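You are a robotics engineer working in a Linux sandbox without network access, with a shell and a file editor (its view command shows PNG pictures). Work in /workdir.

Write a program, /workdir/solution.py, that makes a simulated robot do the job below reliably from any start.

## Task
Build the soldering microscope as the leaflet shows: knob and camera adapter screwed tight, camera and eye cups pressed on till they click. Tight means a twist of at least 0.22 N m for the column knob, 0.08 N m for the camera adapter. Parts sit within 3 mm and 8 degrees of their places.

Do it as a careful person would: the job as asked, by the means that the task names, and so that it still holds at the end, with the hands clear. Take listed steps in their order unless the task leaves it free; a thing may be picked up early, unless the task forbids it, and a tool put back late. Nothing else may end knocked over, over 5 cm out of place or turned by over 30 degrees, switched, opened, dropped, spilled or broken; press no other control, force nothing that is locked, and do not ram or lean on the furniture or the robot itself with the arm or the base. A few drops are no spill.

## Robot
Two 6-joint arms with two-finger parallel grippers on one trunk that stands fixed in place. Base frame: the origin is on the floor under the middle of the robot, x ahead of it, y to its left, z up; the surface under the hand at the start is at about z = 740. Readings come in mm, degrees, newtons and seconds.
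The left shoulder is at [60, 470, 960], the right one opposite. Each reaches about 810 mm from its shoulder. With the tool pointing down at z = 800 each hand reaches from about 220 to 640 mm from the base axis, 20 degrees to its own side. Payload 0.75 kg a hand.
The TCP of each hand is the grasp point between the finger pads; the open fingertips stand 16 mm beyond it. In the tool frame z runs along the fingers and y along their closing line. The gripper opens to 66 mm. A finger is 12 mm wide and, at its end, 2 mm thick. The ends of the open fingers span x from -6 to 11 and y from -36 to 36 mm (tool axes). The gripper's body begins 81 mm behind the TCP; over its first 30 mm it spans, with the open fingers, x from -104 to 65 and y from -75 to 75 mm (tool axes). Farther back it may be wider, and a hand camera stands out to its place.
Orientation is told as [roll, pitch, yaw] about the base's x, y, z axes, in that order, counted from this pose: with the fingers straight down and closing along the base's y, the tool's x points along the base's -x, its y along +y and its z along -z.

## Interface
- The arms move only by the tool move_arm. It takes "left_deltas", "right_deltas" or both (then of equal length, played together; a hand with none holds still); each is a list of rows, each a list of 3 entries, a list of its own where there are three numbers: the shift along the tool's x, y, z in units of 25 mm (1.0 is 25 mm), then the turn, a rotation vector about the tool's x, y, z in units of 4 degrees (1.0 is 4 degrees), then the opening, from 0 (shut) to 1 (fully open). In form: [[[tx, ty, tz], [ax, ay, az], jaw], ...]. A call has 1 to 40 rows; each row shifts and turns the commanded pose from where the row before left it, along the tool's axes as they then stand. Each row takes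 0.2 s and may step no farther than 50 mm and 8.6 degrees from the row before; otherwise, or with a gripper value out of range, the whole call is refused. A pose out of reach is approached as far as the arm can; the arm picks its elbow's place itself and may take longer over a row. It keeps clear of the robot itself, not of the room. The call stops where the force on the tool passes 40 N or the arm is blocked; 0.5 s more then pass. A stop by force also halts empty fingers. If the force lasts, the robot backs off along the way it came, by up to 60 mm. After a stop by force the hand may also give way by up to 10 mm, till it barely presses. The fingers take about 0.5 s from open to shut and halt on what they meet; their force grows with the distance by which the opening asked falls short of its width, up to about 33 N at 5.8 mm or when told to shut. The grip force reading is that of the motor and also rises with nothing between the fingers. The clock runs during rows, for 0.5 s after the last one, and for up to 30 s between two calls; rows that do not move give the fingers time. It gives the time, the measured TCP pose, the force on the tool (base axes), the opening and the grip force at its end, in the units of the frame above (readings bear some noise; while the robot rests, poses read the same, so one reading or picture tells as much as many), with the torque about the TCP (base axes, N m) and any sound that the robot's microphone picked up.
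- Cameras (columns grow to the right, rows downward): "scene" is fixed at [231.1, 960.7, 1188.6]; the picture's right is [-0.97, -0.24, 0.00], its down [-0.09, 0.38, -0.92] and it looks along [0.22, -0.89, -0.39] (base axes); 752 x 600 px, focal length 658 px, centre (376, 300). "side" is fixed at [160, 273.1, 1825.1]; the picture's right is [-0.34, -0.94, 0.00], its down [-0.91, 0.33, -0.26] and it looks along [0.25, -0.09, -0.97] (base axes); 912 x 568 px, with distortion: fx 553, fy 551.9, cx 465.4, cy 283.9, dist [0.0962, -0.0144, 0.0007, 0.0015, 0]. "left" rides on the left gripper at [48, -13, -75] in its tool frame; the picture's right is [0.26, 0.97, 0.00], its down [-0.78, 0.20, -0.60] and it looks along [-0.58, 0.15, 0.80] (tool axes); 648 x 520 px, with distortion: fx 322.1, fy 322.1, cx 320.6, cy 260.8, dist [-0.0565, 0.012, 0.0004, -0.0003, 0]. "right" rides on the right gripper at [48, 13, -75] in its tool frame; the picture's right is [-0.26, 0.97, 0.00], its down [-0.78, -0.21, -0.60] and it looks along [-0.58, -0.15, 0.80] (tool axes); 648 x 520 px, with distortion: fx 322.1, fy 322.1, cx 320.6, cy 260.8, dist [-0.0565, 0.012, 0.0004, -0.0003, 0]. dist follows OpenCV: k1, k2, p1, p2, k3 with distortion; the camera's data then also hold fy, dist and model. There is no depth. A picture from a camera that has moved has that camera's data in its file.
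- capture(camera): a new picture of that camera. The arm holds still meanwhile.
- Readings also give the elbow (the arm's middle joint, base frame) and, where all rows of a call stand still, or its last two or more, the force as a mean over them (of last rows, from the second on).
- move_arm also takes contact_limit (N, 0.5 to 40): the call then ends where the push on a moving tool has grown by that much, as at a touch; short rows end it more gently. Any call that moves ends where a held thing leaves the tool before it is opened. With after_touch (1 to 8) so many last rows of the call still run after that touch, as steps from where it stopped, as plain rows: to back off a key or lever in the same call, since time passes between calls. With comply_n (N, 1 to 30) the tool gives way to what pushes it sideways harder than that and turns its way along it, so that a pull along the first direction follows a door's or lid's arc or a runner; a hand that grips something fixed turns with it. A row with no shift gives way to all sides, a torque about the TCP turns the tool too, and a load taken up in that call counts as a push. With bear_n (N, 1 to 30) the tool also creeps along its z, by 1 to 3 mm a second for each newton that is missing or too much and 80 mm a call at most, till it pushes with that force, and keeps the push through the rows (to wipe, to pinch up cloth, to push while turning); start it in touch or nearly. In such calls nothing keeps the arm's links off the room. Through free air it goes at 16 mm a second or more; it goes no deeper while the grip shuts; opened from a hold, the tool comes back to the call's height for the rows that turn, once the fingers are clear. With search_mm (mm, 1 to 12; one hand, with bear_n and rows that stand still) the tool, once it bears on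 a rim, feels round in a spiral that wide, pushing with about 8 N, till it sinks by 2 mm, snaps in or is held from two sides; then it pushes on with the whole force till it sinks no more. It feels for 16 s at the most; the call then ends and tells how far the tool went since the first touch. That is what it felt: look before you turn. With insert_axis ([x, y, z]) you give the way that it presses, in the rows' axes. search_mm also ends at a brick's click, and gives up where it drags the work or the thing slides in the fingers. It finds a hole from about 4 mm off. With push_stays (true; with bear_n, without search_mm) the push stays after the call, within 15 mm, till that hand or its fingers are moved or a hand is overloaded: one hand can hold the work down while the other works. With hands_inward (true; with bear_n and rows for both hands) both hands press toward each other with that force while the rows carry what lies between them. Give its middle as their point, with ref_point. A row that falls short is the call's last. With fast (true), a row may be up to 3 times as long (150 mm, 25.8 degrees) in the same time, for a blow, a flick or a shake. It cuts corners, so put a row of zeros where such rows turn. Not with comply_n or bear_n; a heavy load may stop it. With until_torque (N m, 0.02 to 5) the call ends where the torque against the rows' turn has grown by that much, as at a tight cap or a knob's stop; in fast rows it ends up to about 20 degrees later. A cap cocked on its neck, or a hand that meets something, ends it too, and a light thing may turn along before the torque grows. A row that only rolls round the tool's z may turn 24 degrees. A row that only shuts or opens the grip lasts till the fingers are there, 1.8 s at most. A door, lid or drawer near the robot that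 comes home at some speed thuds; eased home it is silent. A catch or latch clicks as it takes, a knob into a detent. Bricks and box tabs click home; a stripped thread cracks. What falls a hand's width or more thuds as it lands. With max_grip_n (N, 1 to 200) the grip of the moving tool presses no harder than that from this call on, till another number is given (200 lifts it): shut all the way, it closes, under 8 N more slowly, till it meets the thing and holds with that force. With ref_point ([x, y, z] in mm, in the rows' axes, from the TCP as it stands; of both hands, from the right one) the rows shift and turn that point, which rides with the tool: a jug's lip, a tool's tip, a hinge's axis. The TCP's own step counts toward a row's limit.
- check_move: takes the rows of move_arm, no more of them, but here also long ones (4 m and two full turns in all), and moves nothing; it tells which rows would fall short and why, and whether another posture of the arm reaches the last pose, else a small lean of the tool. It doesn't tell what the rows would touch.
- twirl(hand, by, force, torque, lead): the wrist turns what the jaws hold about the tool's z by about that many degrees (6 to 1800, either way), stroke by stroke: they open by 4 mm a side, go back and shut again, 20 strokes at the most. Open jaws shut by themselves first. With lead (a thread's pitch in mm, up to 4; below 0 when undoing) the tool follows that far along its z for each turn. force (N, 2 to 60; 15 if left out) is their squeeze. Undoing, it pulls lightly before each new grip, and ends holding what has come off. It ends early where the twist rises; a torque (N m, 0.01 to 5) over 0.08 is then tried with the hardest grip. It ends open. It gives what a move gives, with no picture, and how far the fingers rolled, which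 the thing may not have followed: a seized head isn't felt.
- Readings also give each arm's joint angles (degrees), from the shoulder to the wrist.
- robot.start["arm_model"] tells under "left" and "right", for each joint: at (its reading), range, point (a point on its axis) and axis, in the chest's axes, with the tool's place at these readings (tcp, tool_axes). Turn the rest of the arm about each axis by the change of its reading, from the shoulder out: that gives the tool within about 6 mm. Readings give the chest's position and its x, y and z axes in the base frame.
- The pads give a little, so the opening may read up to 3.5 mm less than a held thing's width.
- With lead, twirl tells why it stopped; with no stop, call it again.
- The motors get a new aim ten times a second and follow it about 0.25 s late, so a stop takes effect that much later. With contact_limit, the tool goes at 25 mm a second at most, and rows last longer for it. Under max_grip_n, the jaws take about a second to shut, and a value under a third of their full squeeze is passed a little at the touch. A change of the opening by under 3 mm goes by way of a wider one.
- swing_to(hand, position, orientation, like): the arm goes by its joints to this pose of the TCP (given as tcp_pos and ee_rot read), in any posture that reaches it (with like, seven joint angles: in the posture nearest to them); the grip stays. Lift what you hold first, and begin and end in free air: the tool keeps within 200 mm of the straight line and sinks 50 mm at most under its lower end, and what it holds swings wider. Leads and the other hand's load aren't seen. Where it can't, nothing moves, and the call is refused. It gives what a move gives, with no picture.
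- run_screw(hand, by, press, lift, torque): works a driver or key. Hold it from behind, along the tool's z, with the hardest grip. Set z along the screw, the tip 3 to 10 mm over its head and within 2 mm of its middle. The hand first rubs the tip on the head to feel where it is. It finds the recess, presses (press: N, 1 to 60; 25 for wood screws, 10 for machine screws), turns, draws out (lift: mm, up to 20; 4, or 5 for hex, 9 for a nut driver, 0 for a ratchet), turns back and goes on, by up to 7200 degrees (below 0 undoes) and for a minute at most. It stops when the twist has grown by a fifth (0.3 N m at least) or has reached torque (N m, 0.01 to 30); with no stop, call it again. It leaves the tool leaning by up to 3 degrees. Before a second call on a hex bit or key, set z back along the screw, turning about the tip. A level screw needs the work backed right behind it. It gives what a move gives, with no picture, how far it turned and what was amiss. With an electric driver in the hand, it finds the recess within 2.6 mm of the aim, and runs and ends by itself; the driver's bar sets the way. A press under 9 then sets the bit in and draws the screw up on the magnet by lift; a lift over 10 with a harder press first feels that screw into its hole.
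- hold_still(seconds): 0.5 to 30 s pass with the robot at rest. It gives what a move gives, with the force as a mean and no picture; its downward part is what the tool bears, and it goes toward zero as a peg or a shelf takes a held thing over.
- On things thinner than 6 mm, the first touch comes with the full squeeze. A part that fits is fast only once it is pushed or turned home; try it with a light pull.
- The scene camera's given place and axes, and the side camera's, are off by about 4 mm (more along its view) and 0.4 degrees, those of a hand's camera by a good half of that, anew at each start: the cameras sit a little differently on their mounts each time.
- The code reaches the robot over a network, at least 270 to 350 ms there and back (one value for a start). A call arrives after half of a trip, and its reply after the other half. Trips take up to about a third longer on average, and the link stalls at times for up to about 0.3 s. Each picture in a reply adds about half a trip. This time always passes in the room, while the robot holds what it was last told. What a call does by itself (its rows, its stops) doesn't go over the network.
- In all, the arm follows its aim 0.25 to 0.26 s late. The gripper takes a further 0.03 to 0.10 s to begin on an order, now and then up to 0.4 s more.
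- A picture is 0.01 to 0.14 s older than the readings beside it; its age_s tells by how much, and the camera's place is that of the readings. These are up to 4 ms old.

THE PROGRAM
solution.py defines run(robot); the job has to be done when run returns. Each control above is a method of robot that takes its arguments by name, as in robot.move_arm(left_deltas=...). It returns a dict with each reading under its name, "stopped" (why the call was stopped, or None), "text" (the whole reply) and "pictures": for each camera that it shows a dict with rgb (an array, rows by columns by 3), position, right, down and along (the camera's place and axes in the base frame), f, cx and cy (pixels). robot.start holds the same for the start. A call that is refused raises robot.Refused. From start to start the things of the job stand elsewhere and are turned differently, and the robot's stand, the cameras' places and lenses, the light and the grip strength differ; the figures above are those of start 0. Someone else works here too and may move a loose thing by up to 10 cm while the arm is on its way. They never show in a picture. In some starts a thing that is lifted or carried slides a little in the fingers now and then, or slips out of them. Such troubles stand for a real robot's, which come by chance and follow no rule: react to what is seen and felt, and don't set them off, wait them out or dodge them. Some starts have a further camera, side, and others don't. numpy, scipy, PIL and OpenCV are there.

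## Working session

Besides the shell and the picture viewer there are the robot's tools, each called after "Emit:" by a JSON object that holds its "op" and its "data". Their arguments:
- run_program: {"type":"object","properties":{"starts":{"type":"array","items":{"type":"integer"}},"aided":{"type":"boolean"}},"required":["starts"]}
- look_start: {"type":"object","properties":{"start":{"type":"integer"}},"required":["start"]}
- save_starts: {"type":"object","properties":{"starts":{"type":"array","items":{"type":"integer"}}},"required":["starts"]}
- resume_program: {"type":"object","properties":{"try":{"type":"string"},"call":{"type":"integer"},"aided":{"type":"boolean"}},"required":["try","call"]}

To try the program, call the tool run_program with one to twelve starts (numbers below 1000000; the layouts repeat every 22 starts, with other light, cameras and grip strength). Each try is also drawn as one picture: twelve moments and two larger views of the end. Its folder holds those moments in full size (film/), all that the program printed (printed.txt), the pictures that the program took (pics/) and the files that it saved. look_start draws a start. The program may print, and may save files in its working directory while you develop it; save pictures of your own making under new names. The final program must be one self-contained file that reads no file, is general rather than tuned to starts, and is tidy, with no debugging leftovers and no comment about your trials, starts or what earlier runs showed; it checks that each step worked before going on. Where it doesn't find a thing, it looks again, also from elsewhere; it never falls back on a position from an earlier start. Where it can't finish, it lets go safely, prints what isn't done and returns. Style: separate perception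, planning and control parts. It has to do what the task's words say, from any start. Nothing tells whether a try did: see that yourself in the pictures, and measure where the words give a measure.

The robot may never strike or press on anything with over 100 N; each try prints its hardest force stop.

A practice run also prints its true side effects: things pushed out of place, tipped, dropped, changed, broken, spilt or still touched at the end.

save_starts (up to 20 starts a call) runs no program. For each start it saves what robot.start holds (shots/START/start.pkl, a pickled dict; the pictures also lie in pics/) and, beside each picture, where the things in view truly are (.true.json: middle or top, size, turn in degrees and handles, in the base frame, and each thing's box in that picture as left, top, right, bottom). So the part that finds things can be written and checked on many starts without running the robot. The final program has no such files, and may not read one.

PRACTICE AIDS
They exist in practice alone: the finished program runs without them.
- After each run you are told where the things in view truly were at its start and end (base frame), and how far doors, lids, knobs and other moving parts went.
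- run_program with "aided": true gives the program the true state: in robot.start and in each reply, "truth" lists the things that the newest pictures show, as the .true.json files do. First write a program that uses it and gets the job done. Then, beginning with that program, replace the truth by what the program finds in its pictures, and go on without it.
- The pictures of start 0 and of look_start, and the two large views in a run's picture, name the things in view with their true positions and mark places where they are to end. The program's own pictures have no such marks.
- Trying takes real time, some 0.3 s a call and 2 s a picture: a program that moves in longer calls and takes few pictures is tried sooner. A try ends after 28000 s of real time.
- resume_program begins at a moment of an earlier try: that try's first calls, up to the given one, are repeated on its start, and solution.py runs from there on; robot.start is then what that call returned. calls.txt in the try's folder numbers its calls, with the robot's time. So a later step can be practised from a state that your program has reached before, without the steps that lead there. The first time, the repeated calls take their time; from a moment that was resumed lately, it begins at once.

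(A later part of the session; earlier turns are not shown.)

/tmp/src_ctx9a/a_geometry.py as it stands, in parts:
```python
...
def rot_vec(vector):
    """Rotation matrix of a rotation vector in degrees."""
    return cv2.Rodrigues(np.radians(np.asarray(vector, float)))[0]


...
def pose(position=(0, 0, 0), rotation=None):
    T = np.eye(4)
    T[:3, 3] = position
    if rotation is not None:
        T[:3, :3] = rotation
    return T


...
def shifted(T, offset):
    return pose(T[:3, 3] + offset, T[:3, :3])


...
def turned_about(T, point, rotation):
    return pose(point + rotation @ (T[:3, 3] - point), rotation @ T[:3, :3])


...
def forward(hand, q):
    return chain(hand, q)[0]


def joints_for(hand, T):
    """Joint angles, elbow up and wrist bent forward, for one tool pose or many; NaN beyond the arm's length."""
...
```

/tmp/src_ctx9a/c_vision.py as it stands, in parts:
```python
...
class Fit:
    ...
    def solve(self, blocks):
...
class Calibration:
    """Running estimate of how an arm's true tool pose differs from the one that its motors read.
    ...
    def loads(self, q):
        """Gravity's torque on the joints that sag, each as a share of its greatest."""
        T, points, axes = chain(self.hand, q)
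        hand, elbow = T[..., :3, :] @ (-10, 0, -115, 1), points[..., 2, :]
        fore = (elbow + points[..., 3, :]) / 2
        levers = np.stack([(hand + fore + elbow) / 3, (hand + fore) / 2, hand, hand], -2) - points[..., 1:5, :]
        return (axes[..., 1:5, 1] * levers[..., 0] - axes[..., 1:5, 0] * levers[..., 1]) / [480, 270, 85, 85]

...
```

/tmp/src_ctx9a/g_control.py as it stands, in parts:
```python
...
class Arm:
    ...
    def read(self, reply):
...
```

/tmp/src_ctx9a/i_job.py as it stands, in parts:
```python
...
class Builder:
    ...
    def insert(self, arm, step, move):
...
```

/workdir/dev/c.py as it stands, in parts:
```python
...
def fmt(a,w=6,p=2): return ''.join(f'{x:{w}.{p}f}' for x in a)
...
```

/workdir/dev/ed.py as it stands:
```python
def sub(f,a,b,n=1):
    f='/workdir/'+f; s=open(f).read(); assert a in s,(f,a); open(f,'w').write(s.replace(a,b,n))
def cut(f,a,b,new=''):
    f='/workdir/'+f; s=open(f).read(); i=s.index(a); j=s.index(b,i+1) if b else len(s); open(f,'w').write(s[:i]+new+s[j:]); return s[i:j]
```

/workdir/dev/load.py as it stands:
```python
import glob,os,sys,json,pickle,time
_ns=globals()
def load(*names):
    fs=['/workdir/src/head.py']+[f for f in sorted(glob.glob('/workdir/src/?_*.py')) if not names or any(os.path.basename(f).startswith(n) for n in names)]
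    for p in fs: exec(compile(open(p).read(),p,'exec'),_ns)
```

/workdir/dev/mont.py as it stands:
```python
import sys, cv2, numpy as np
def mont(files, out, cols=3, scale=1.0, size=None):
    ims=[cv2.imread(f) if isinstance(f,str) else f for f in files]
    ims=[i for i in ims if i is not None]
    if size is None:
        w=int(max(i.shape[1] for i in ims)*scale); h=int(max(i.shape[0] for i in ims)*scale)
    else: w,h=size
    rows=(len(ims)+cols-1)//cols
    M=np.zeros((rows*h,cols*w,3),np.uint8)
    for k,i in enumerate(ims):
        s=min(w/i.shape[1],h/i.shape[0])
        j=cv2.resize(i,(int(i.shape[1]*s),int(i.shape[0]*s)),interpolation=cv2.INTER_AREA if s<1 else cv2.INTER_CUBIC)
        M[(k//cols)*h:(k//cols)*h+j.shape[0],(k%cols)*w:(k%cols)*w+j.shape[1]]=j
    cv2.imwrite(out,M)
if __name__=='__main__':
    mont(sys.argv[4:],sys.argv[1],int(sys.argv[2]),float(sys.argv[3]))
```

```bash
cd /workdir; cut -c1-210 runs/029_start7/notes.txt | sed -n 30,140p
```

```text
107 stuck T( -4  0 -1)[200/260 bg 103/169 | 160/260 bg 199/260] (-0.7 -0.3 -51.6) h 41.2 (-0.2 0.2 -0.4) F (1.7 -1.8 -8.9)  
112 left T( -3  1 -0)[198/260 bg 243/287 | 190/260 bg 168/225] focu:0/1 (0.2 -0.1 -93.1) h -0.3 (0.2 -0.9 -0.4) F (5.3 -7.8 -1.0)  
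112 DONE 8 focus arm
112 == zoom body right True 57.8 50.9
115 inspect T( -4  0  1)[211/260 bg 241/285] camera adapter [73 96] stage clip [16 16] camera [71 92]
119 inspect T( -4  0  1)[230/260 bg 248/272 | 212/260 bg 89/89]
120 in (-0.9 -1.0 -0.5) 
121 shut 57.8 56.7
123 held T( -4  0  0)[242/260 bg 242/260] (-0.4 -1.6 -0.4 -0.8 -0.3 -1.4)
126 above T( -4  0  0)[242/260 bg 271/313] (2.0 -3.1 32.2) h 64.4 (-0.6 -0.7 -1.3) F (-4.1 -9.8 -4.1)  
130 hover T( -4  1  0)[241/260 bg 281/346 | 82/127 bg 434/550] (0.2 0.4 15.0) h 47.2 (-0.1 0.2 0.3) F (1.1 2.8 -0.5)  
133 hover T( -4  0  1)[235/260 bg 310/376 | 86/118 bg 432/550] (0.4 -1.0 4.3) h 36.5 (-0.9 -0.1 -0.2) F (-0.3 0.9 -1.0)  
134 try (0.0 -0.0) (0.9 1.4 -0.9) h 31.3 (0.4 -0.2 0.1) F (-0.5 1.9 0.3)  
135 try (0.0 0.0) (0.3 1.0 -1.9) h 30.3 (0.4 -0.2 0.2) F (-1.3 0.2 0.4)  
137 look T( -4  0  2)[241/260 bg 313/387 | 31/101 bg 452/550] (0.9 -0.3 -2.6) h 29.6 (0.6 -0.8 1.2) F (-1.3 0.2 0.4)  
138 slid (0.3 -1.1 -21.5) h 10.7 (0.3 0.1 -0.3) F (-4.0 -9.9 -2.6)  
139 slid (0.6 0.6 -27.4) h 4.8 (0.3 -0.4 -0.1) F (-3.7 -7.6 -0.5)  
140 pressed (0.7 0.2 -28.3) h 3.9 (-0.3 -0.4 0.5) F (-6.0 -6.2 7.4)  
141 pressed (0.9 0.9 -28.1) h 4.1 (0.1 -0.7 0.3) F (0.1 0.2 6.5)  
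146 left T( -3  1  0)[247/260 bg 445/521 | 180/234 bg 439/523] focu:-3/1 (0.1 -0.0 -31.4) h 0.8 (-0.1 -0.2 1.3) F (4.4 9.6 -1.5)  
146 DONE 11 zoom body
146 == prism head right True 29.6 50.6
150 inspect T( -4  1 -0)[235/260 bg 122/128] eyepiece [0 0] column knob [41 44] column washer [0 0]
153 inspect T( -4  2 -0)[237/260 bg 72/73 | 237/260 bg 81/83]
154 in (1.0 -0.1 -0.0) 
155 shut 29.6 26.9
157 held T( -5  1 -1)[199/260 bg 64/65] (-1.2 -3.0 -1.2 -0.3 -1.3 0.4)
159 above T( -4  1  0)[211/260 bg 174/189] (2.4 -6.1 13.1) h 21.3 (-2.7 0.4 -0.1) F (-11.6 -9.4 -4.6)  
163 hover T( -3  1  1)[202/260 bg 174/201 | 175/219 bg 523/698] (-0.3 -0.9 8.5) h 16.7 (-0.1 0.3 0.2) F (6.2 4.1 -2.1)  
166 hover T( -3  1  0)[208/260 bg 183/210 | 194/244 bg 475/650] (-0.9 -0.3 3.2) h 11.4 (0.3 -0.1 0.3) F (6.8 5.0 -0.9)  
167 try (0.0 -0.0) (0.8 0.5 -0.4) h 7.8 (0.6 -0.3 -0.1) F (3.1 2.1 -0.8)  
168 try (0.0 0.0) (-0.3 1.1 0.5) h 8.7 (0.6 -0.2 0.1) F (-1.7 -1.6 -2.6)  
170 look T( -3  1  1)[205/260 bg 187/208 | 194/254 bg 466/631] (-0.4 1.1 0.7) h 8.9 (0.6 0.0 0.2) F (-1.7 -1.6 -2.6)  
171 try (-0.1 0.0) (0.3 1.6 1.7) h 9.9 (0.8 -0.5 0.1) F (1.3 1.6 -1.9)  
172 try (0.2 0.2) (-0.0 0.9 0.7) h 8.9 (0.6 -0.2 -0.1) F (0.7 0.1 -0.4)  
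173 try (-0.2 -0.3) (-0.3 0.1 1.6) h 9.8 (0.6 -0.5 0.2) F (1.2 1.5 0.0)  
175 look T( -3  1  1)[200/260 bg 181/204 | 185/244 bg 487/640] (-0.2 0.2 1.7) h 9.9 (0.7 -0.5 0.1) F (1.2 1.5 0.0)  
176 try (-0.2 0.0) (-0.2 1.5 0.8) h 9.0 (0.6 -0.2 -0.1) F (2.2 1.3 -0.2)  
177 try (-0.8 -0.1) (-0.3 0.7 0.9) h 9.1 (0.8 -0.2 0.1) F (1.7 1.0 -1.4)  
178 try (-0.5 -0.3) (0.2 0.1 1.9) h 10.1 (0.8 -0.4 0.1) F (1.3 2.1 -0.4)  
180 look T( -3  1  1)[206/260 bg 178/203 | 180/237 bg 488/638] (-0.0 0.1 1.7) h 9.9 (0.8 -0.4 0.1) F (1.3 2.1 -0.4)  
181 try (-0.3 -0.2) (-0.5 0.3 0.2) h 8.4 (0.6 0.0 -0.0) F (-1.4 -1.0 -0.9)  
182 try (0.2 0.6) (0.4 2.1 2.5) h 10.7 (1.0 -0.2 -0.0) F (2.3 1.0 -0.8)  
183 try (-0.1 0.8) (0.9 1.4 2.4) h 10.6 (0.7 -0.1 -0.2) F (1.3 1.6 -0.3)  
185 look T( -3  1  1)[210/260 bg 177/206 | 162/224 bg 473/636] (1.1 1.3 2.1) h 10.3 (0.7 -0.2 -0.2) F (1.3 1.6 -0.3)  
186 try (-0.4 0.2) (-1.5 1.3 0.5) h 8.7 (0.7 -0.1 -0.1) F (2.3 2.6 -1.2)  
187 try (0.7 0.1) (0.2 1.0 1.8) h 10.0 (1.0 0.0 -0.0) F (1.3 1.1 -0.3)  
188 try (-0.6 -0.7) (-0.6 0.1 0.5) h 8.7 (0.9 -0.1 0.0) F (0.2 0.8 -0.6)  
190 look T( -4  1  0)[205/260 bg 185/203 | 185/240 bg 479/633] (-0.5 0.1 0.9) h 9.1 (0.9 -0.1 0.1) F (0.2 0.8 -0.6)  
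190 SETBACK the prism head does not go in
198 down (0.2 2.7 -0.4 0.5 0.1 -0.2) (0.5 2.2 2.1)
202 inspect T( -5  1 -0)[240/260 bg 517/570] stage clip [28 40] eyepiece [159 189] column knob [68 68]
202 == prism head right True 29.6 22.5
204 inspect T( -4  1  0)[215/260 bg 495/565] stage clip [46 61] eyepiece [ 87 117] column knob [68 76]
207 inspect T( -4  1  0)[210/260 bg 107/108 | 215/260 bg 294/311]
208 in (0.9 -0.3 -0.5) 
209 shut 29.6 29.5
211 held T( -3  1  0)[186/260 bg 127/127] (0.1 -1.2 -1.1 -1.4 -0.4 -0.2)
213 above T( -3  1  1)[181/260 bg 237/308] (0.3 -1.5 29.9) h 38.1 (-1.3 -0.4 0.3) F (-7.9 -11.0 -6.2)  
217 hover T( -3  1  1)[188/260 bg 238/273 | 197/244 bg 461/691] (-1.5 1.5 11.0) h 19.2 (-0.1 0.2 0.0) F (-1.5 -1.6 -2.9)  
220 hover T( -3  2  1)[182/260 bg 215/263 | 209/260 bg 478/639] (-0.3 -0.8 2.4) h 10.6 (0.3 -0.1 -0.1) F (3.1 4.3 -0.6)  
221 try (0.0 -0.0) (0.5 0.6 -2.8) h 5.4 (0.4 0.0 -0.1) F (1.9 3.4 0.2)  
223 look T( -4  1  1)[186/260 bg 226/265 | 210/260 bg 491/607] (0.1 -0.2 -3.1) h 5.1 (0.5 -0.2 0.3) F (1.9 3.4 0.2)  
224 slid (0.6 -0.2 -3.0) h 5.2 (0.2 -0.3 0.0) F (-8.1 -10.2 -5.8)  
225 pressed (-0.5 0.3 -7.8) h 0.4 (0.1 0.1 0.3) F (0.7 -0.3 2.5)  
226 pressed (0.2 0.4 -8.3) h -0.1 (0.1 -0.0 -0.3) F (-3.9 -6.4 1.8)  
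231 left T( -4  1  1)[203/260 bg 274/330 | 205/260 bg 472/590] focu:-4/1 head:-3/1 (-0.4 -0.7 -7.8) h 0.4 (0.5 0.4 0.4) F (-0.6 -0.4 -4.5)  
231 DONE 12 prism head
231 == camera adapter right True 31.3 39.8
234 inspect T( -3  0  0)[112/164 bg 111/115] spacer sleeve [25 25] camera [51 55] column knob [23 23]
237 inspect T( -4  0  1)[157/233 bg 76/88 | 121/169 bg 12/12]
238 in (0.3 0.2 0.2) 
239 shut 31.3 30.4
241 held T( -4 -0  0)[168/260 bg 255/260] (-0.1 -2.4 -0.3 -0.8 0.4 0.6)
243 above T( -2  2  1)[172/259 bg 390/492] (2.8 -3.0 28.1) h 33.3 (-0.5 -0.7 -0.3) F (-8.8 -9.9 -3.8)  
247 hover T( -3  2  1)[169/260 bg 375/497 | 63/94 bg 421/576] (0.1 0.9 14.3) h 19.5 (-0.2 0.6 0.0) F (2.3 1.2 2.4)  
250 hover T( -3  1  1)[160/257 bg 350/521 | 58/95 bg 420/584] (0.2 0.3 -2.2) h 3.0 (-0.5 -0.3 0.4) F (7.7 7.2 5.5)  
251 hop (-0.6 -0.7 2.9) h 8.1 (-0.1 -0.2 0.5) F (2.6 2.5 2.3)  
252 hop (-0.1 -0.5 2.5) h 7.7 (-0.4 0.3 -0.1) F (4.5 5.5 1.9)  
254 look T( -3  1  1)[160/258 bg 360/520 | 58/91 bg 413/581] (0.6 0.5 2.2) h 7.4 (-0.2 0.4 -0.3) F (4.5 5.5 1.9)  
255 touch (-0.2 -0.4 0.2) h 5.4 (-0.1 -0.2 -0.0) F (2.7 3.7 1.6)  
257 look T( -3  2  1)[168/258 bg 346/515 | 58/97 bg 416/590] focu:-4/1 head:-4/1 adap:-38/1z970 (0.0 -0.4 0.3) h 5.5 (0.0 0.0 0.5) F (2.7 3.7 1.6)  
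258 range 10 -80 14.0
259 turn (2.8 -7.2 -3.5) h 1.7 (-0.9 -4.4 -81.1) F (-2.3 -5.2 11.3)  
260   back (-1.5 2.1 -3.0) 
261   back (1.7 -56.4 -11.1) stopped in row 10 (right hand): the force on the tool passed its limit at 58 N (the readings are from after the stop); the commanded pose is now the measured one
264 turn 89.0 7.3 26.5 (0.0 8.0 -14.0) focu:35/1 head:53/22 adap:-26/22z974 (-11.0 -76.6 -9.2) h -4.0 (-35.8 -9.7 -45.5) F (-0.4 0.4 1.8) stopped in row 3 (right hand): the torque grew by the amount 
265   back (0.6 -0.9 4.0) 
266   back (-0.5 1.1 -7.7) 
268 turn 180.6 91.6 0.0 (6.0 2.0 9.0)  (5.2 -20.2 -39.4) h -34.2 (-5.8 -5.3 -81.4) F (-6.1 -13.4 -1.4)  heard: thud
272 left T(141 33199)[93/188 bg 94/305] focu:41/1 (1.2 0.6 -5.2) h -0.0 (0.0 0.0 0.1) F (6.9 12.5 0.9)  
274 left T(140 33199)[11/157 bg 236/533] focu:41/1 (-0.2 -1.1 -5.2) h 0.0 (-0.0 -0.0 -0.4) F (0.9 0.9 2.4)  
276 left T(140 34199)[53/173 bg 150/399] focu:41/1 (-0.3 -1.5 -5.2) h -0.0 (0.0 0.3 2.3) F (0.3 1.3 2.0)  
276 SETBACK the camera adapter is not in its place
285 searched ['camera adapter']
342 surveyed ['camera adapter']
342 SETBACK no camera adapter has been found
400 surveyed []
400 == camera right False 44 40.0
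402 inspect [162/198 bg 20/61] camera adapter [20 61] spacer sleeve [0 0] stage clip [0 0]
406 inspect [200/260 bg 0/0 | 192/237 bg 0/0]
407 in (-0.2 0.1 -0.1) 
408 shut 44 41.7
410 held [188/260 bg 0/0] (0.1 -2.8 -0.3 -0.4 0.0 0.4)
413 down (1.6 1.4 1.4 0.1 -0.2 -0.1) (-3.2 -3.5 2.5)
417 inspect [196/260 bg 430/507] stage clip [ 77 127] eyepiece [215 241] column knob [25 25]
417 == camera adapter right True 31.3 50.3
419 inspect T(343-169-12)[0/165 bg 111/155] spacer sleeve [ 81 121] stage clip [0 0] column knob [0 0]
419 SETBACK the camera adapter is not where it was
419 GAVE UP the camera adapter could not be fitted
427 searched ['camera adapter']
```

```bash
cd /workdir; awk '$1>=656' runs/029_start15/notes.txt | cut -c1-200 | head -32; echo; awk '$1>=652' runs/029_start14/notes.txt | cut -c1-200 | head -40
```

```text
656 inspect T( -1 -2  1)[160/237 bg 688/802] eye cup [128 130] eyepiece [44 63] eye cup [0 0]
656 == camera adapter left True 31.3 40.3
659 inspect T( -2 -1  1)[125/177 bg 514/550] eye cup [119 125] eyepiece [27 30] eye cup [0 0]
662 inspect T( -2 -1  1)[149/224 bg 518/582 | 128/177 bg 448/497]
663 in (-0.4 -0.9 -0.1) 
664 shut 31.3 30.6
666 held T( -3 -1  1)[189/258 bg 427/458] (-0.2 -0.4 -0.4 0.3 -0.2 -0.2)
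668 SLIP 0.62 0.73 (1.7 -0.7 -2.0 0.5 1.7 -0.4)
668 above T( -5 -1  1)[188/260 bg 224/260] (-6.3 1.8 30.4) h 35.6 (-0.5 2.5 0.2) F (-6.5 8.3 -3.9)  
672 hover T( -1 -2  0)[168/260 bg 220/260 | 51/70 bg 418/537] (7.0 0.5 11.2) h 16.4 (-0.1 -2.2 0.1) F (1.9 -3.6 2.8)  
675 hover T( -2 -1  1)[171/259 bg 214/260 | 53/65 bg 430/533] (-0.2 -0.5 6.5) h 11.7 (0.3 0.0 0.3) F (-0.2 -1.2 1.2)  
676 hop (0.2 -2.2 0.8) h 6.0 (0.0 -0.2 -0.2) F (1.6 -3.4 2.7)  
677 hop (0.5 0.5 3.7) h 8.9 (0.1 0.0 0.0) F (-1.5 2.7 0.4)  
678 hop (0.6 0.5 4.9) h 10.1 (-0.2 -0.1 0.3) F (2.1 -2.4 2.2)  
679 hop (0.7 0.5 4.9) h 10.1 (0.0 -0.1 0.3) F (1.0 -2.4 2.0)  
681 look T( -1 -1  1)[172/260 bg 218/260 | 50/69 bg 436/543] (0.7 -0.0 5.1) h 10.3 (-0.3 -0.5 0.2) F (1.0 -2.4 2.0)  
682 touch (-1.1 -1.2 -2.1) h 3.1 (-0.1 0.2 -0.1) F (1.9 -3.6 2.6)  
684 look T( -4 -1  1)[192/258 bg 227/260 | 19/45 bg 408/511] ring:-7/0 focu:-2/0 head:-2/0 knob:-57/0z965 adap:19/0z1015 (-4.7 -1.4 -1.5) h 3.7 (0.2 1.7 -0.3) F (1.9 -3.6 2.6)  
684 steady 58.0 (0.0 0.9 -0.3) (-0.0 -41.8 18.1)
688 in (-1.1 -0.3 -0.7) 
689 shut 58.0 58.2
689 range 20 -80 0.0
690 turn (-0.2 3.2 -1.5) h 3.7 (-1.0 0.6 -80.2) F (-11.7 7.8 -1.6)  
692 turn 180.1 100.3 30.9 (3.0 17.0 -3.0)  (0.3 1.2 2.7) h 7.9 (-0.6 -0.3 -80.5) F (-5.9 3.1 2.0)  
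694 turn 280.1 100.0 30.3 (-8.0 -6.0 10.0)  (0.5 2.0 -1.3) h 3.9 (-0.0 0.2 -80.2) F (-12.7 8.4 0.0)  
696 turn 380.5 100.4 30.7 (6.0 9.0 8.0)  (0.7 1.5 -0.5) h 4.7 (-0.3 0.2 -80.1) F (-12.9 9.8 0.2)  
699 turn 481.0 100.4 30.3 (0.0 3.0 9.0) ring:-7/0 focu:-2/0 head:-2/1 knob:-57/0z965 adap:257/2z1014 (0.4 1.9 -1.2) h 4.0 (-0.3 0.2 -80.4) F (-9.1 6.4 0.3)  
701 turn 581.1 100.1 31.0 (2.0 10.0 6.0)  (0.3 2.0 -1.4) h 3.8 (-0.3 0.2 -80.4) F (-8.1 4.7 0.2)  
703 turn 681.5 100.4 30.6 (7.0 -2.0 11.0)  (0.2 2.3 -2.1) h 3.1 (-0.0 0.2 -80.3) F (-12.8 9.5 0.0)  
705 turn 781.3 99.8 30.7 (0.0 3.0 15.0)  (0.6 2.5 -2.2) h 3.0 (-0.1 0.2 -79.9) F (-11.1 7.6 -0.2)  
708 turn 881.6 100.3 30.3 (5.0 11.0 11.0) ring:-7/0 focu:-3/0 head:-2/1 knob:-57/0z965 adap:215/1z1013 (1.0 2.4 -1.7) h 3.5 (-0.3 -0.0 -80.1) F (-11.9 9.2 -0.1)  
710 turn 981.5 99.9 30.8 (-4.0 2.0 13.0)  (0.2 1.9 -3.0) h 2.2 (-0.1 0.2 -80.0) F (-11.5 7.5 -0.6)  

652 left T(  0  2  0)[222/260 bg 57/59 | 196/260 bg 464/569] ring:0/0 focu:3/0 head:3/0 knob:61/0z965 (0.8 -0.1 -7.9) h 0.3 (0.6 0.4 -0.1) F (6.4 9.2 0.0)  
652 DONE 12 prism head
652 == camera adapter right True 31.3 50.1
655 inspect T( -1  1  0)[124/167 bg 455/521] eyepiece [12 21] eyepiece [0 0] eye cup [30 43]
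658 inspect T( -0  0  1)[182/232 bg 302/328 | 129/168 bg 416/458]
659 in (0.1 0.8 -0.4) 
660 shut 31.3 30.2
662 held T( -0  1  0)[212/260 bg 339/364] (-0.5 0.3 1.3 -0.1 -0.3 0.1)
664 above T(  0  2  0)[212/260 bg 338/386] (-1.7 -3.2 34.5) h 39.7 (-0.2 -0.6 -0.1) F (3.1 2.7 1.9)  
668 hover T( -0  2  0)[203/259 bg 341/426 | 64/84 bg 372/490] (2.5 2.1 16.1) h 21.3 (0.0 -0.2 -0.1) F (4.3 3.8 2.3)  
671 hover T(  1  2  0)[186/232 bg 295/423 | 48/71 bg 376/501] (0.7 0.7 -1.9) h 3.3 (-0.5 -0.2 -0.6) F (9.6 6.0 3.5)  
672 hop (0.0 -0.1 -2.2) h 3.0 (-0.2 0.3 0.1) F (7.4 7.4 0.7)  
674 look T(  1  2 -0)[186/236 bg 298/426 | 49/71 bg 382/504] (0.1 0.0 -2.3) h 2.9 (0.1 -0.2 -0.7) F (7.4 7.4 0.7)  
675 touch (-0.6 0.1 1.4) h 6.6 (0.1 -0.1 0.0) F (8.0 7.2 2.4)  
677 look T(  0  2 -0)[189/250 bg 330/447 | 54/72 bg 385/512] ring:0/0 focu:3/0 head:5/0 knob:61/0z965 adap:129/0z1019 (0.2 0.6 1.6) h 6.8 (0.6 0.2 -0.5) F (8.0 7.2 2.4)  
677 steady 58.0 (0.1 -0.9 -0.3) (0.0 41.8 18.1)
682 in (0.9 -0.5 -0.7) 
683 shut 58.0 57.7
683 range 0 -55 0.0
684 turn (1.6 -1.8 -1.4) h 3.8 (-0.0 -0.1 -56.0) F (-4.2 -8.7 -2.0)  
687 turn 110.7 55.7 30.4 (8.0 2.0 10.0) ring:0/0 focu:3/0 head:4/1 knob:61/0z965 adap:17/1z1015 (2.8 -1.5 2.1) h 7.3 (0.4 -0.1 -55.8) F (-6.1 -11.5 0.1)  
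689 turn 166.2 55.5 30.4 (23.0 -16.0 -4.0)  (3.1 -2.0 -0.0) h 5.2 (0.4 -0.3 -55.6) F (-4.9 -9.4 -0.7)  
690   back (-0.7 -1.2 -5.5) 
692 turn 222.1 55.9 30.5 (23.0 0.0 9.0)  (4.7 -2.2 -0.8) h 4.4 (0.1 0.1 -55.8) F (-5.3 -11.2 -0.3)  
694 turn 277.5 55.4 30.3 (8.0 2.0 13.0)  (4.7 -2.9 2.1) h 7.3 (0.6 -0.2 -55.6) F (-4.1 -9.4 -0.6)  
697 turn 333.1 55.6 30.7 (14.0 0.0 10.0) ring:1/0 focu:3/0 head:4/1 knob:61/0z965 adap:154/1z1014 (3.4 -2.5 -1.8) h 3.4 (0.3 -0.0 -55.5) F (-4.9 -9.9 -0.3)  
698   back (-0.3 0.6 -4.5) 
700 turn 388.8 55.7 30.5 (26.0 9.0 8.0)  (2.8 -2.8 -3.2) h 2.0 (0.1 -0.0 -55.5) F (-6.6 -11.2 0.2)  
702 turn 444.3 55.5 30.5 (23.0 9.0 6.0)  (3.3 -2.6 -2.7) h 2.5 (0.1 0.0 -55.6) F (-6.5 -11.9 0.0)  
704 turn 500.0 55.6 30.4 (20.0 7.0 13.0)  (3.7 -2.4 -0.8) h 4.4 (0.4 -0.4 -55.7) F (-5.9 -11.7 0.0)  
707 turn 555.5 55.6 30.3 (32.0 2.0 12.0) ring:1/0 focu:3/0 head:4/1 knob:61/0z965 adap:-70/1z1014 (4.6 -2.5 -1.8) h 3.4 (0.2 -0.1 -55.6) F (-6.0 -11.7 -1.8)  
709 turn 611.1 55.5 30.3 (27.0 6.0 11.0)  (4.4 -2.8 -1.3) h 3.9 (0.4 -0.5 -55.5) F (-3.7 -9.8 0.0)  
710   back (-0.7 0.2 -4.1) 
712 turn 666.6 55.6 30.5 (24.0 7.0 12.0)  (4.7 -2.9 -2.3) h 2.9 (-0.0 0.2 -55.7) F (-5.7 -10.2 -0.8)  
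714 turn 722.2 55.6 30.3 (16.0 3.0 10.0)  (5.2 -3.1 -0.1) h 5.1 (0.7 -0.4 -55.8) F (-4.8 -9.9 1.3)  
715   back (0.6 0.2 -7.9) 
716   back (1.0 0.8 -6.1) 
718 TIME UP
```

```bash
cd /workdir; cat dev/lg.py dev/ex.py
```

```text
from c import *
# lg.py run a b : readings of calls a..b
d='/workdir/runs/'+sys.argv[1]; a,b=int(sys.argv[2]),int(sys.argv[3])
with open(d+'/log.pk','rb') as f:
    for i in range(b+1):
        try: (n,k),r=pickle.load(f)
        except EOFError: break
        if i>=a and n=='move_arm':
            h='left' if 'left_deltas' in k else 'right'
            print(i,h[0],len(k[h+'_deltas']),'rows p',fmt(r[h+'_tcp_pos'],7,1),'q',fmt(np.delete(r[h+'_joint angles'],2),6,0),'F',fmt(r[h+'_wrist_force'],6,1),'T',fmt(r[h+'_wrist_torque'],6,2),'o',r[h+'_opening'],(r['stopped'] or '')[:70])
from c import *
# ex.py RUNPREFIX: extracts the logs without pictures
for d in sorted(glob.glob(f'/workdir/runs/{sys.argv[1]}_start*')):
    out=[]
    with open(d+'/log.pk','rb') as f:
        while True:
            try: (n,k),r=pickle.load(f)
            except EOFError: break
            r={a:b for a,b in r.items() if a not in('pictures','arm_model')}; out.append((n,k,r))
    pickle.dump(out,open(d+'/lite.pk','wb'))
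```

```bash
cd /workdir; cat > dev/cmd.py <<'E'
from c import *
# cmd.py run a b : true commanded joints less readings
def trace(d):
    L=pickle.load(open(d+'/lite.pk','rb')); C={h:None for h in HANDS}; out=[]
    class R: start=L[0][2]
    arms={h:Arm(R,h) for h in HANDS}
    for h in HANDS: C[h]=forward(h,arms[h].q)
    for i,(n,k,r) in enumerate(L):
        if n!='move_arm': continue
        h='left' if 'left_deltas' in k else 'right'; q0=arms[h].q.copy(); cs=[]
        for t,a,j in k[h+'_deltas']:
            C[h]=C[h]@pose(np.array(t)*25,rot_vec(np.array(a)*4)); cs.append(joints_for(h,C[h]))
        for a in arms.values(): a.read(r)
        if r['stopped']: C[h]=forward(h,arms[h].q)
        out.append((i,h,q0,np.array(cs),arms[h].q.copy(),r))
    return out
if __name__=='__main__':
    a,b=int(sys.argv[2]),int(sys.argv[3])
    for i,h,q0,cs,q,r in trace('/workdir/runs/'+sys.argv[1]):
        if a<=i<=b: print(i,h[0],'%2d'%len(cs),'q',fmt(q,7,2),'slack',fmt(cs[-1]-q),'z %.1f'%r[h+'_tcp_pos'][2],'exc',fmt((cs-cs[-1])[np.abs(cs-cs[-1])[-9:].argmax(0)+max(len(cs)-9,0),range(6)],5,1))
E
python dev/cmd.py 029_start14 663 676; echo; python dev/cmd.py 029_start7 158 184;  echo; python dev/cmd.py 029_start10 602 616
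```

```text
663 r 31 q   41.02  45.24  30.95  24.95  63.60 -31.67 slack   0.02 -0.55 -0.63  0.43 -0.00  0.33 z 1063.9 exc  -7.3 -2.1  4.6  9.2  2.9-20.1
665 l 21 q   43.91   7.85  93.49  -1.83  29.88   3.17 slack  -0.08  0.76  0.06  1.54  0.06 -1.75 z 1058.5 exc -15.1 -3.5 -2.4 -0.4 14.4 -0.0
666 r 13 q   41.01  45.98  33.22  26.04  60.87 -33.13 slack  -0.48 -1.10  0.55  1.18 -0.49 -0.60 z 1045.8 exc   0.1  0.9 -4.1 -1.0  2.8  1.8
669 r 13 q   40.92  45.04  38.13  27.51  58.14 -34.97 slack  -0.42 -2.11  1.56  1.03 -1.13 -1.02 z 1028.4 exc   0.1  0.8 -3.9 -1.0  2.8  1.8
672 r 13 q   40.59  45.17  37.99  28.62  58.74 -35.85 slack  -0.41 -1.98  0.56  0.83 -0.54 -0.46 z 1028.3 exc   0.1  0.7 -3.8 -1.0  2.7  1.7
675 r 13 q   40.45  45.83  36.00  28.81  60.44 -35.96 slack  -0.47 -1.73  1.00  1.01 -0.87 -0.75 z 1032.0 exc   0.1  0.7 -3.8 -1.0  2.7  1.7

158 r 28 q   38.60  46.33  46.19  49.56  79.90  67.09 slack   0.17 -0.97 -0.31  1.73 -0.17 -0.67 z 981.6 exc  -7.3 -9.6 17.4  0.5 -2.1 -8.3
160 l 19 q   15.17  39.55  74.50  74.65  86.60 -14.48 slack   0.40 -0.10 -0.03  0.69 -0.11 -0.38 z 977.8 exc -12.4-15.4  2.8-24.3  1.8  4.7
161 r 13 q   38.65  45.67  49.64  51.92  77.30  63.21 slack  -0.29 -1.35  0.21  2.12 -0.15 -0.87 z 975.2 exc   0.1 -0.6 -1.5 -0.3  1.2  1.6
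164 r 13 q   38.76  45.56  50.89  52.02  76.32  61.92 slack  -0.27 -1.23 -0.07  2.07 -0.18 -0.38 z 969.6 exc   0.1 -0.5 -1.6 -0.3  1.2  1.7
167 r 13 q   38.72  45.57  51.71  52.35  75.28  61.18 slack  -0.17 -0.78 -0.29  1.72  0.09 -0.19 z 965.7 exc   0.1 -0.5 -1.6 -0.3  1.2  1.7
168 r 13 q   38.79  45.62  51.49  52.40  75.53  61.28 slack  -0.21 -0.88  0.04  1.69 -0.21 -0.32 z 966.6 exc   0.1 -0.5 -1.6 -0.3  1.2  1.7
171 r 13 q   38.87  45.28  51.89  52.24  75.03  60.92 slack  -0.28 -0.80  0.11  1.78 -0.05 -0.18 z 967.3 exc   0.1 -0.5 -1.6 -0.3  1.2  1.7
172 r 13 q   38.84  45.29  52.02  52.28  75.05  61.26 slack  -0.29 -0.79 -0.04  1.75 -0.02 -0.54 z 966.6 exc   0.1 -0.5 -1.6 -0.3  1.2  1.7
173 r 13 q   38.82  45.03  52.30  52.17  75.07  60.84 slack  -0.31 -0.67 -0.06  1.88 -0.08 -0.25 z 967.3 exc   0.1 -0.5 -1.6 -0.3  1.2  1.7
176 r 13 q   38.91  45.44  51.70  52.19  75.19  61.46 slack  -0.37 -0.91  0.22  1.79 -0.09 -0.67 z 966.7 exc   0.1 -0.5 -1.6 -0.3  1.2  1.7
177 r 13 q   38.78  45.29  52.07  52.40  75.21  60.90 slack  -0.26 -1.00  0.29  1.62 -0.21 -0.30 z 966.6 exc   0.1 -0.5 -1.6 -0.3  1.2  1.7
178 r 13 q   38.75  45.03  52.33  52.30  75.06  60.80 slack  -0.25 -0.78  0.09  1.72 -0.07 -0.23 z 967.5 exc   0.1 -0.5 -1.6 -0.3  1.2  1.7
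181 r 13 q   38.76  45.32  52.07  52.40  75.23  61.22 slack  -0.25 -0.98  0.17  1.62 -0.25 -0.56 z 966.3 exc   0.1 -0.5 -1.6 -0.3  1.2  1.7
182 r 13 q   38.80  45.43  51.61  52.56  75.16  61.18 slack  -0.27 -0.81  0.10  1.41 -0.05 -0.29 z 968.3 exc   0.1 -0.5 -1.6 -0.3  1.2  1.7
183 r 13 q   38.79  45.40  51.54  52.32  75.19  61.62 slack  -0.25 -0.87  0.35  1.66 -0.13 -0.80 z 968.4 exc   0.1 -0.5 -1.6 -0.3  1.2  1.7

602 r 24 q   42.89  43.24  37.32  20.85  56.49 -28.54 slack   0.37 -1.89  0.97  0.22 -0.76  0.19 z 1051.2 exc -10.5  2.0 -4.6  6.9  7.1-13.0
604 l 21 q   43.72   9.25  92.95  -3.65  32.25   3.03 slack  -0.18  1.15 -0.96  1.41  0.73 -1.78 z 1043.4 exc -14.9 -3.7 -2.3 -0.0 13.7  0.1
605 r 13 q   42.81  40.82  42.73  24.31  52.91 -31.55 slack  -0.20 -1.49  0.80  0.09 -0.85  0.06 z 1050.8 exc   0.1  0.4 -3.0 -1.0  2.4  1.5
608 r 13 q   42.73  40.20  47.04  24.53  49.16 -32.46 slack  -0.23 -1.36  0.11  0.44 -0.20 -0.27 z 1033.9 exc   0.1  0.4 -3.1 -0.9  2.5  1.5
611 r 13 q   42.68  40.07  46.98  25.42  49.57 -33.01 slack  -0.28 -1.16 -0.25 -0.01 -0.15  0.09 z 1036.0 exc   0.1  0.5 -3.1 -0.9  2.5  1.5
612 r 13 q   42.64  40.04  47.15  25.34  49.37 -33.17 slack  -0.28 -0.99 -0.75 -0.15  0.19  0.41 z 1035.3 exc   0.1  0.5 -3.1 -0.9  2.5  1.5
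613 r 13 q   42.56  40.07  46.79  25.21  49.66 -32.97 slack  -0.20 -0.86 -0.84 -0.19  0.16  0.47 z 1036.9 exc   0.1  0.5 -3.2 -0.9  2.5  1.5
614 r 13 q   42.56  39.95  45.89  25.10  50.24 -32.64 slack  -0.16 -0.59 -0.16 -0.17 -0.33  0.28 z 1043.8 exc   0.1  0.5 -3.2 -0.9  2.5  1.5
```

```bash
cd /workdir; cat > dev/fr.py <<'E'
from cmd_ import *
rows=[[] for _ in range(6)]
for d in sorted(glob.glob('/workdir/runs/029_start*')):
    seg={h:0 for h in HANDS}; cal={h:Calibration(h) for h in HANDS}
    for i,h,q0,cs,q,r in trace(d):
        if r['stopped']: seg[h]+=1; continue
        if len(cs)<12 or np.isnan(cs).any() or len(cs)==13: continue
        ld=np.r_[0,cal[h].loads(q),0]
        for j in range(6):
            dq=np.diff(cs[-9:-2,j])
            if abs(dq.sum())>4 and (np.sign(dq)==np.sign(dq.sum())).all():
                rows[j].append((d[-7:]+h+str(seg[h]),i,np.sign(dq.sum()),ld[j],cs[-1,j]-q[j],r[h+'_opening']>65))
for j in range(6):
    R=rows[j]; A=[];y=[]
    for a,b in zip(R,R[1:]):
        if a[0]==b[0] and b[1]-a[1]<25:
            A.append([b[2]-a[2],b[2]*abs(b[3])-a[2]*abs(a[3]),b[3]-a[3]]); y.append(b[4]-a[4])
    A=np.array(A);y=np.array(y); x=np.linalg.lstsq(A,y,rcond=None)[0]
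    print(j,len(y),x,'res',np.std(y-A@x),'loads',np.percentile([abs(r[3]) for r in R],[5,50,95]))
E
cp dev/cmd.py dev/cmd_.py; rm dev/cmd.py; python dev/fr.py
```

```text
0 851 [0.21 0.   0.  ] res 0.8794093599990143 loads [0. 0. 0.]
1 828 [ 0.28  0.6  -0.93] res 0.5473711899562999 loads [0.35 0.76 0.92]
2 893 [ 0.07  0.34 -0.74] res 0.962087876814711 loads [0.57 0.86 0.94]
3 862 [-0.21  2.12  1.4 ] res 2.642065903971111 loads [0.03 0.33 0.72]
4 746 [-0.01  0.58  0.22] res 0.7251537303019463 loads [0.07 0.32 0.81]
5 1058 [0.31 0.   0.  ] res 3.8219188193125575 loads [0. 0. 0.]
```

```bash
cd /workdir; python - <<'E'
import sys; sys.path.insert(0,'dev')
from ed import *
sub('dev/fr.py',"    print(j,","""    for it in range(30):
        e=y-A@x; w=1/np.sqrt(1+(e/0.08)**2); x=np.linalg.lstsq(A*w[:,None],y*w,rcond=None)[0]
    print('mad',np.percentile(abs(e),[50,75,90]),end=' ')
    print(j,""")
E
python dev/fr.py
```

```text
mad [0.18 0.38 1.22] 0 851 [0.3 0.  0. ] res 0.8892914663357092 loads [0. 0. 0.]
mad [0.28 0.52 0.91] 1 828 [ 0.17  0.8  -1.26] res 0.5501187942426338 loads [0.35 0.76 0.92]
mad [0.41 0.86 1.51] 2 893 [ 0.33  0.01 -0.48] res 0.9639534045099474 loads [0.57 0.86 0.94]
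mad [0.62 1.22 1.72] 3 862 [-0.08  0.4   0.1 ] res 2.6754081830493703 loads [0.03 0.33 0.72]
mad [0.39 0.76 1.19] 4 746 [0.05 0.46 0.16] res 0.7261356103101294 loads [0.07 0.32 0.81]
mad [0.56 1.14 1.93] 5 1058 [0.31 0.   0.  ] res 3.821929879004407 loads [0. 0. 0.]
```

```bash
cd /workdir; cat > dev/fr.py <<'E'
from cmd_ import *
import scipy.sparse as sp
data=[]; segs={}
for d in sorted(glob.glob('/workdir/runs/029_start*')):
    seg={h:0 for h in HANDS}; cal={h:Calibration(h) for h in HANDS}
    for i,h,q0,cs,q,r in trace(d):
        if r['stopped']: seg[h]+=1; continue
        if len(cs)<12 or np.isnan(cs).any() or len(cs)==13 or r[h+'_opening']<64 or q[4]<25 or q[2]<35: continue
        ld=np.r_[0,cal[h].loads(q),0]; C=forward(h,cs[-1])
        J=np.array([(joints_for(h,turned_about(shifted(C,t[:3]),np.array([450,0,900.]),rot_vec(t[3:])))-cs[-1])/0.01 for t in 0.01*np.eye(6)]).T
        s=segs.setdefault((d,h,seg[h]),len(segs))
        for j in range(6):
            dq=np.diff(cs[-9:-2,j])
            if abs(dq.sum())>3 and (np.sign(dq)==np.sign(dq.sum())).all(): data.append((s,j,np.sign(dq.sum()),ld[j],cs[-1,j]-q[j],J[j],d[-7:]+h))
n=len(segs); A=np.zeros((len(data),18+6*n)); y=np.array([x[4] for x in data]); js=np.array([x[1] for x in data])
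for k,(s,j,sg,ld,_,J,_) in enumerate(data):
    A[k,3*j:3*j+3]=sg,sg*abs(ld),ld; A[k,18+6*s:24+6*s]=-J
w=np.ones(len(y))
for it in range(15):
    x=np.linalg.solve((A*w[:,None]).T@A+1e-5*np.eye(A.shape[1]),(A*w[:,None]).T@y); e=y-A@x; w=1/(1+(e/0.15)**2)
for j in range(6): print(j,(js==j).sum(),x[3*j:3*j+3],np.percentile(abs(e[js==j]),[50,75,90]))
for key in sorted({x[6] for x in data}):
    m=np.array([x[6]==key for x in data]); sg=np.array([x[2] for x in data])
    print(key,fmt([np.median((e*sg)[m&(js==j)]) if (m&(js==j)).any() else 0 for j in range(6)]))
E
python dev/fr.py
```

```text
0 455 [0.3 0.  0. ] [0.08 0.15 0.22]
1 489 [ 0.23  0.72 -1.73] [0.09 0.19 0.31]
2 468 [ 0.58 -0.19 -0.65] [0.15 0.28 0.45]
3 443 [ 0.08 -0.03 -0.59] [0.11 0.22 0.37]
4 391 [ 0.09  0.02 -0.34] [0.12 0.24 0.36]
5 543 [0.3 0.  0. ] [0.17 0.31 0.48]
_start4left   0.04 -0.00 -0.00 -0.05 -0.08 -0.02
_start4right   0.05  0.09  0.21 -0.09 -0.13  0.01
_start5left   0.02 -0.05  0.02  0.07 -0.11  0.06
_start5right   0.00 -0.06  0.00  0.02  0.01 -0.00
_start6left   0.02  0.07 -0.06 -0.05 -0.03  0.04
_start6right  -0.03 -0.07 -0.04  0.08  0.03 -0.04
_start7left   0.03 -0.04  0.10 -0.01 -0.05  0.03
_start7right  -0.03  0.02  0.06  0.00 -0.02 -0.09
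_start8left   0.05 -0.00 -0.03 -0.01  0.10 -0.02
_start8right   0.05  0.01 -0.03 -0.02  0.01  0.06
_start9left  -0.03 -0.00  0.02  0.04  0.02 -0.07
_start9right  -0.04 -0.02  0.00 -0.03 -0.01  0.05
start10left  -0.07 -0.03 -0.03 -0.04  0.01 -0.04
start10right   0.01  0.08  0.11  0.06  0.01 -0.09
start14left   0.01 -0.00 -0.08  0.17 -0.00  0.07
start14right  -0.03  0.02  0.00 -0.03  0.00 -0.00
start15left   0.03 -0.05  0.11 -0.01  0.10 -0.00
start15right   0.01  0.01  0.04  0.02  0.05 -0.00
start17left  -0.07  0.02 -0.08  0.03 -0.07 -0.08
start17right  -0.04 -0.03  0.01 -0.00  0.03  0.04
start18left  -0.01 -0.03  0.01  0.11  0.00 -0.09
start18right   0.08  0.01  0.03  0.02 -0.08 -0.02
start19left  -0.03 -0.06 -0.02  0.01 -0.10  0.09
start19right  -0.03  0.01 -0.01  0.03  0.08 -0.02
```

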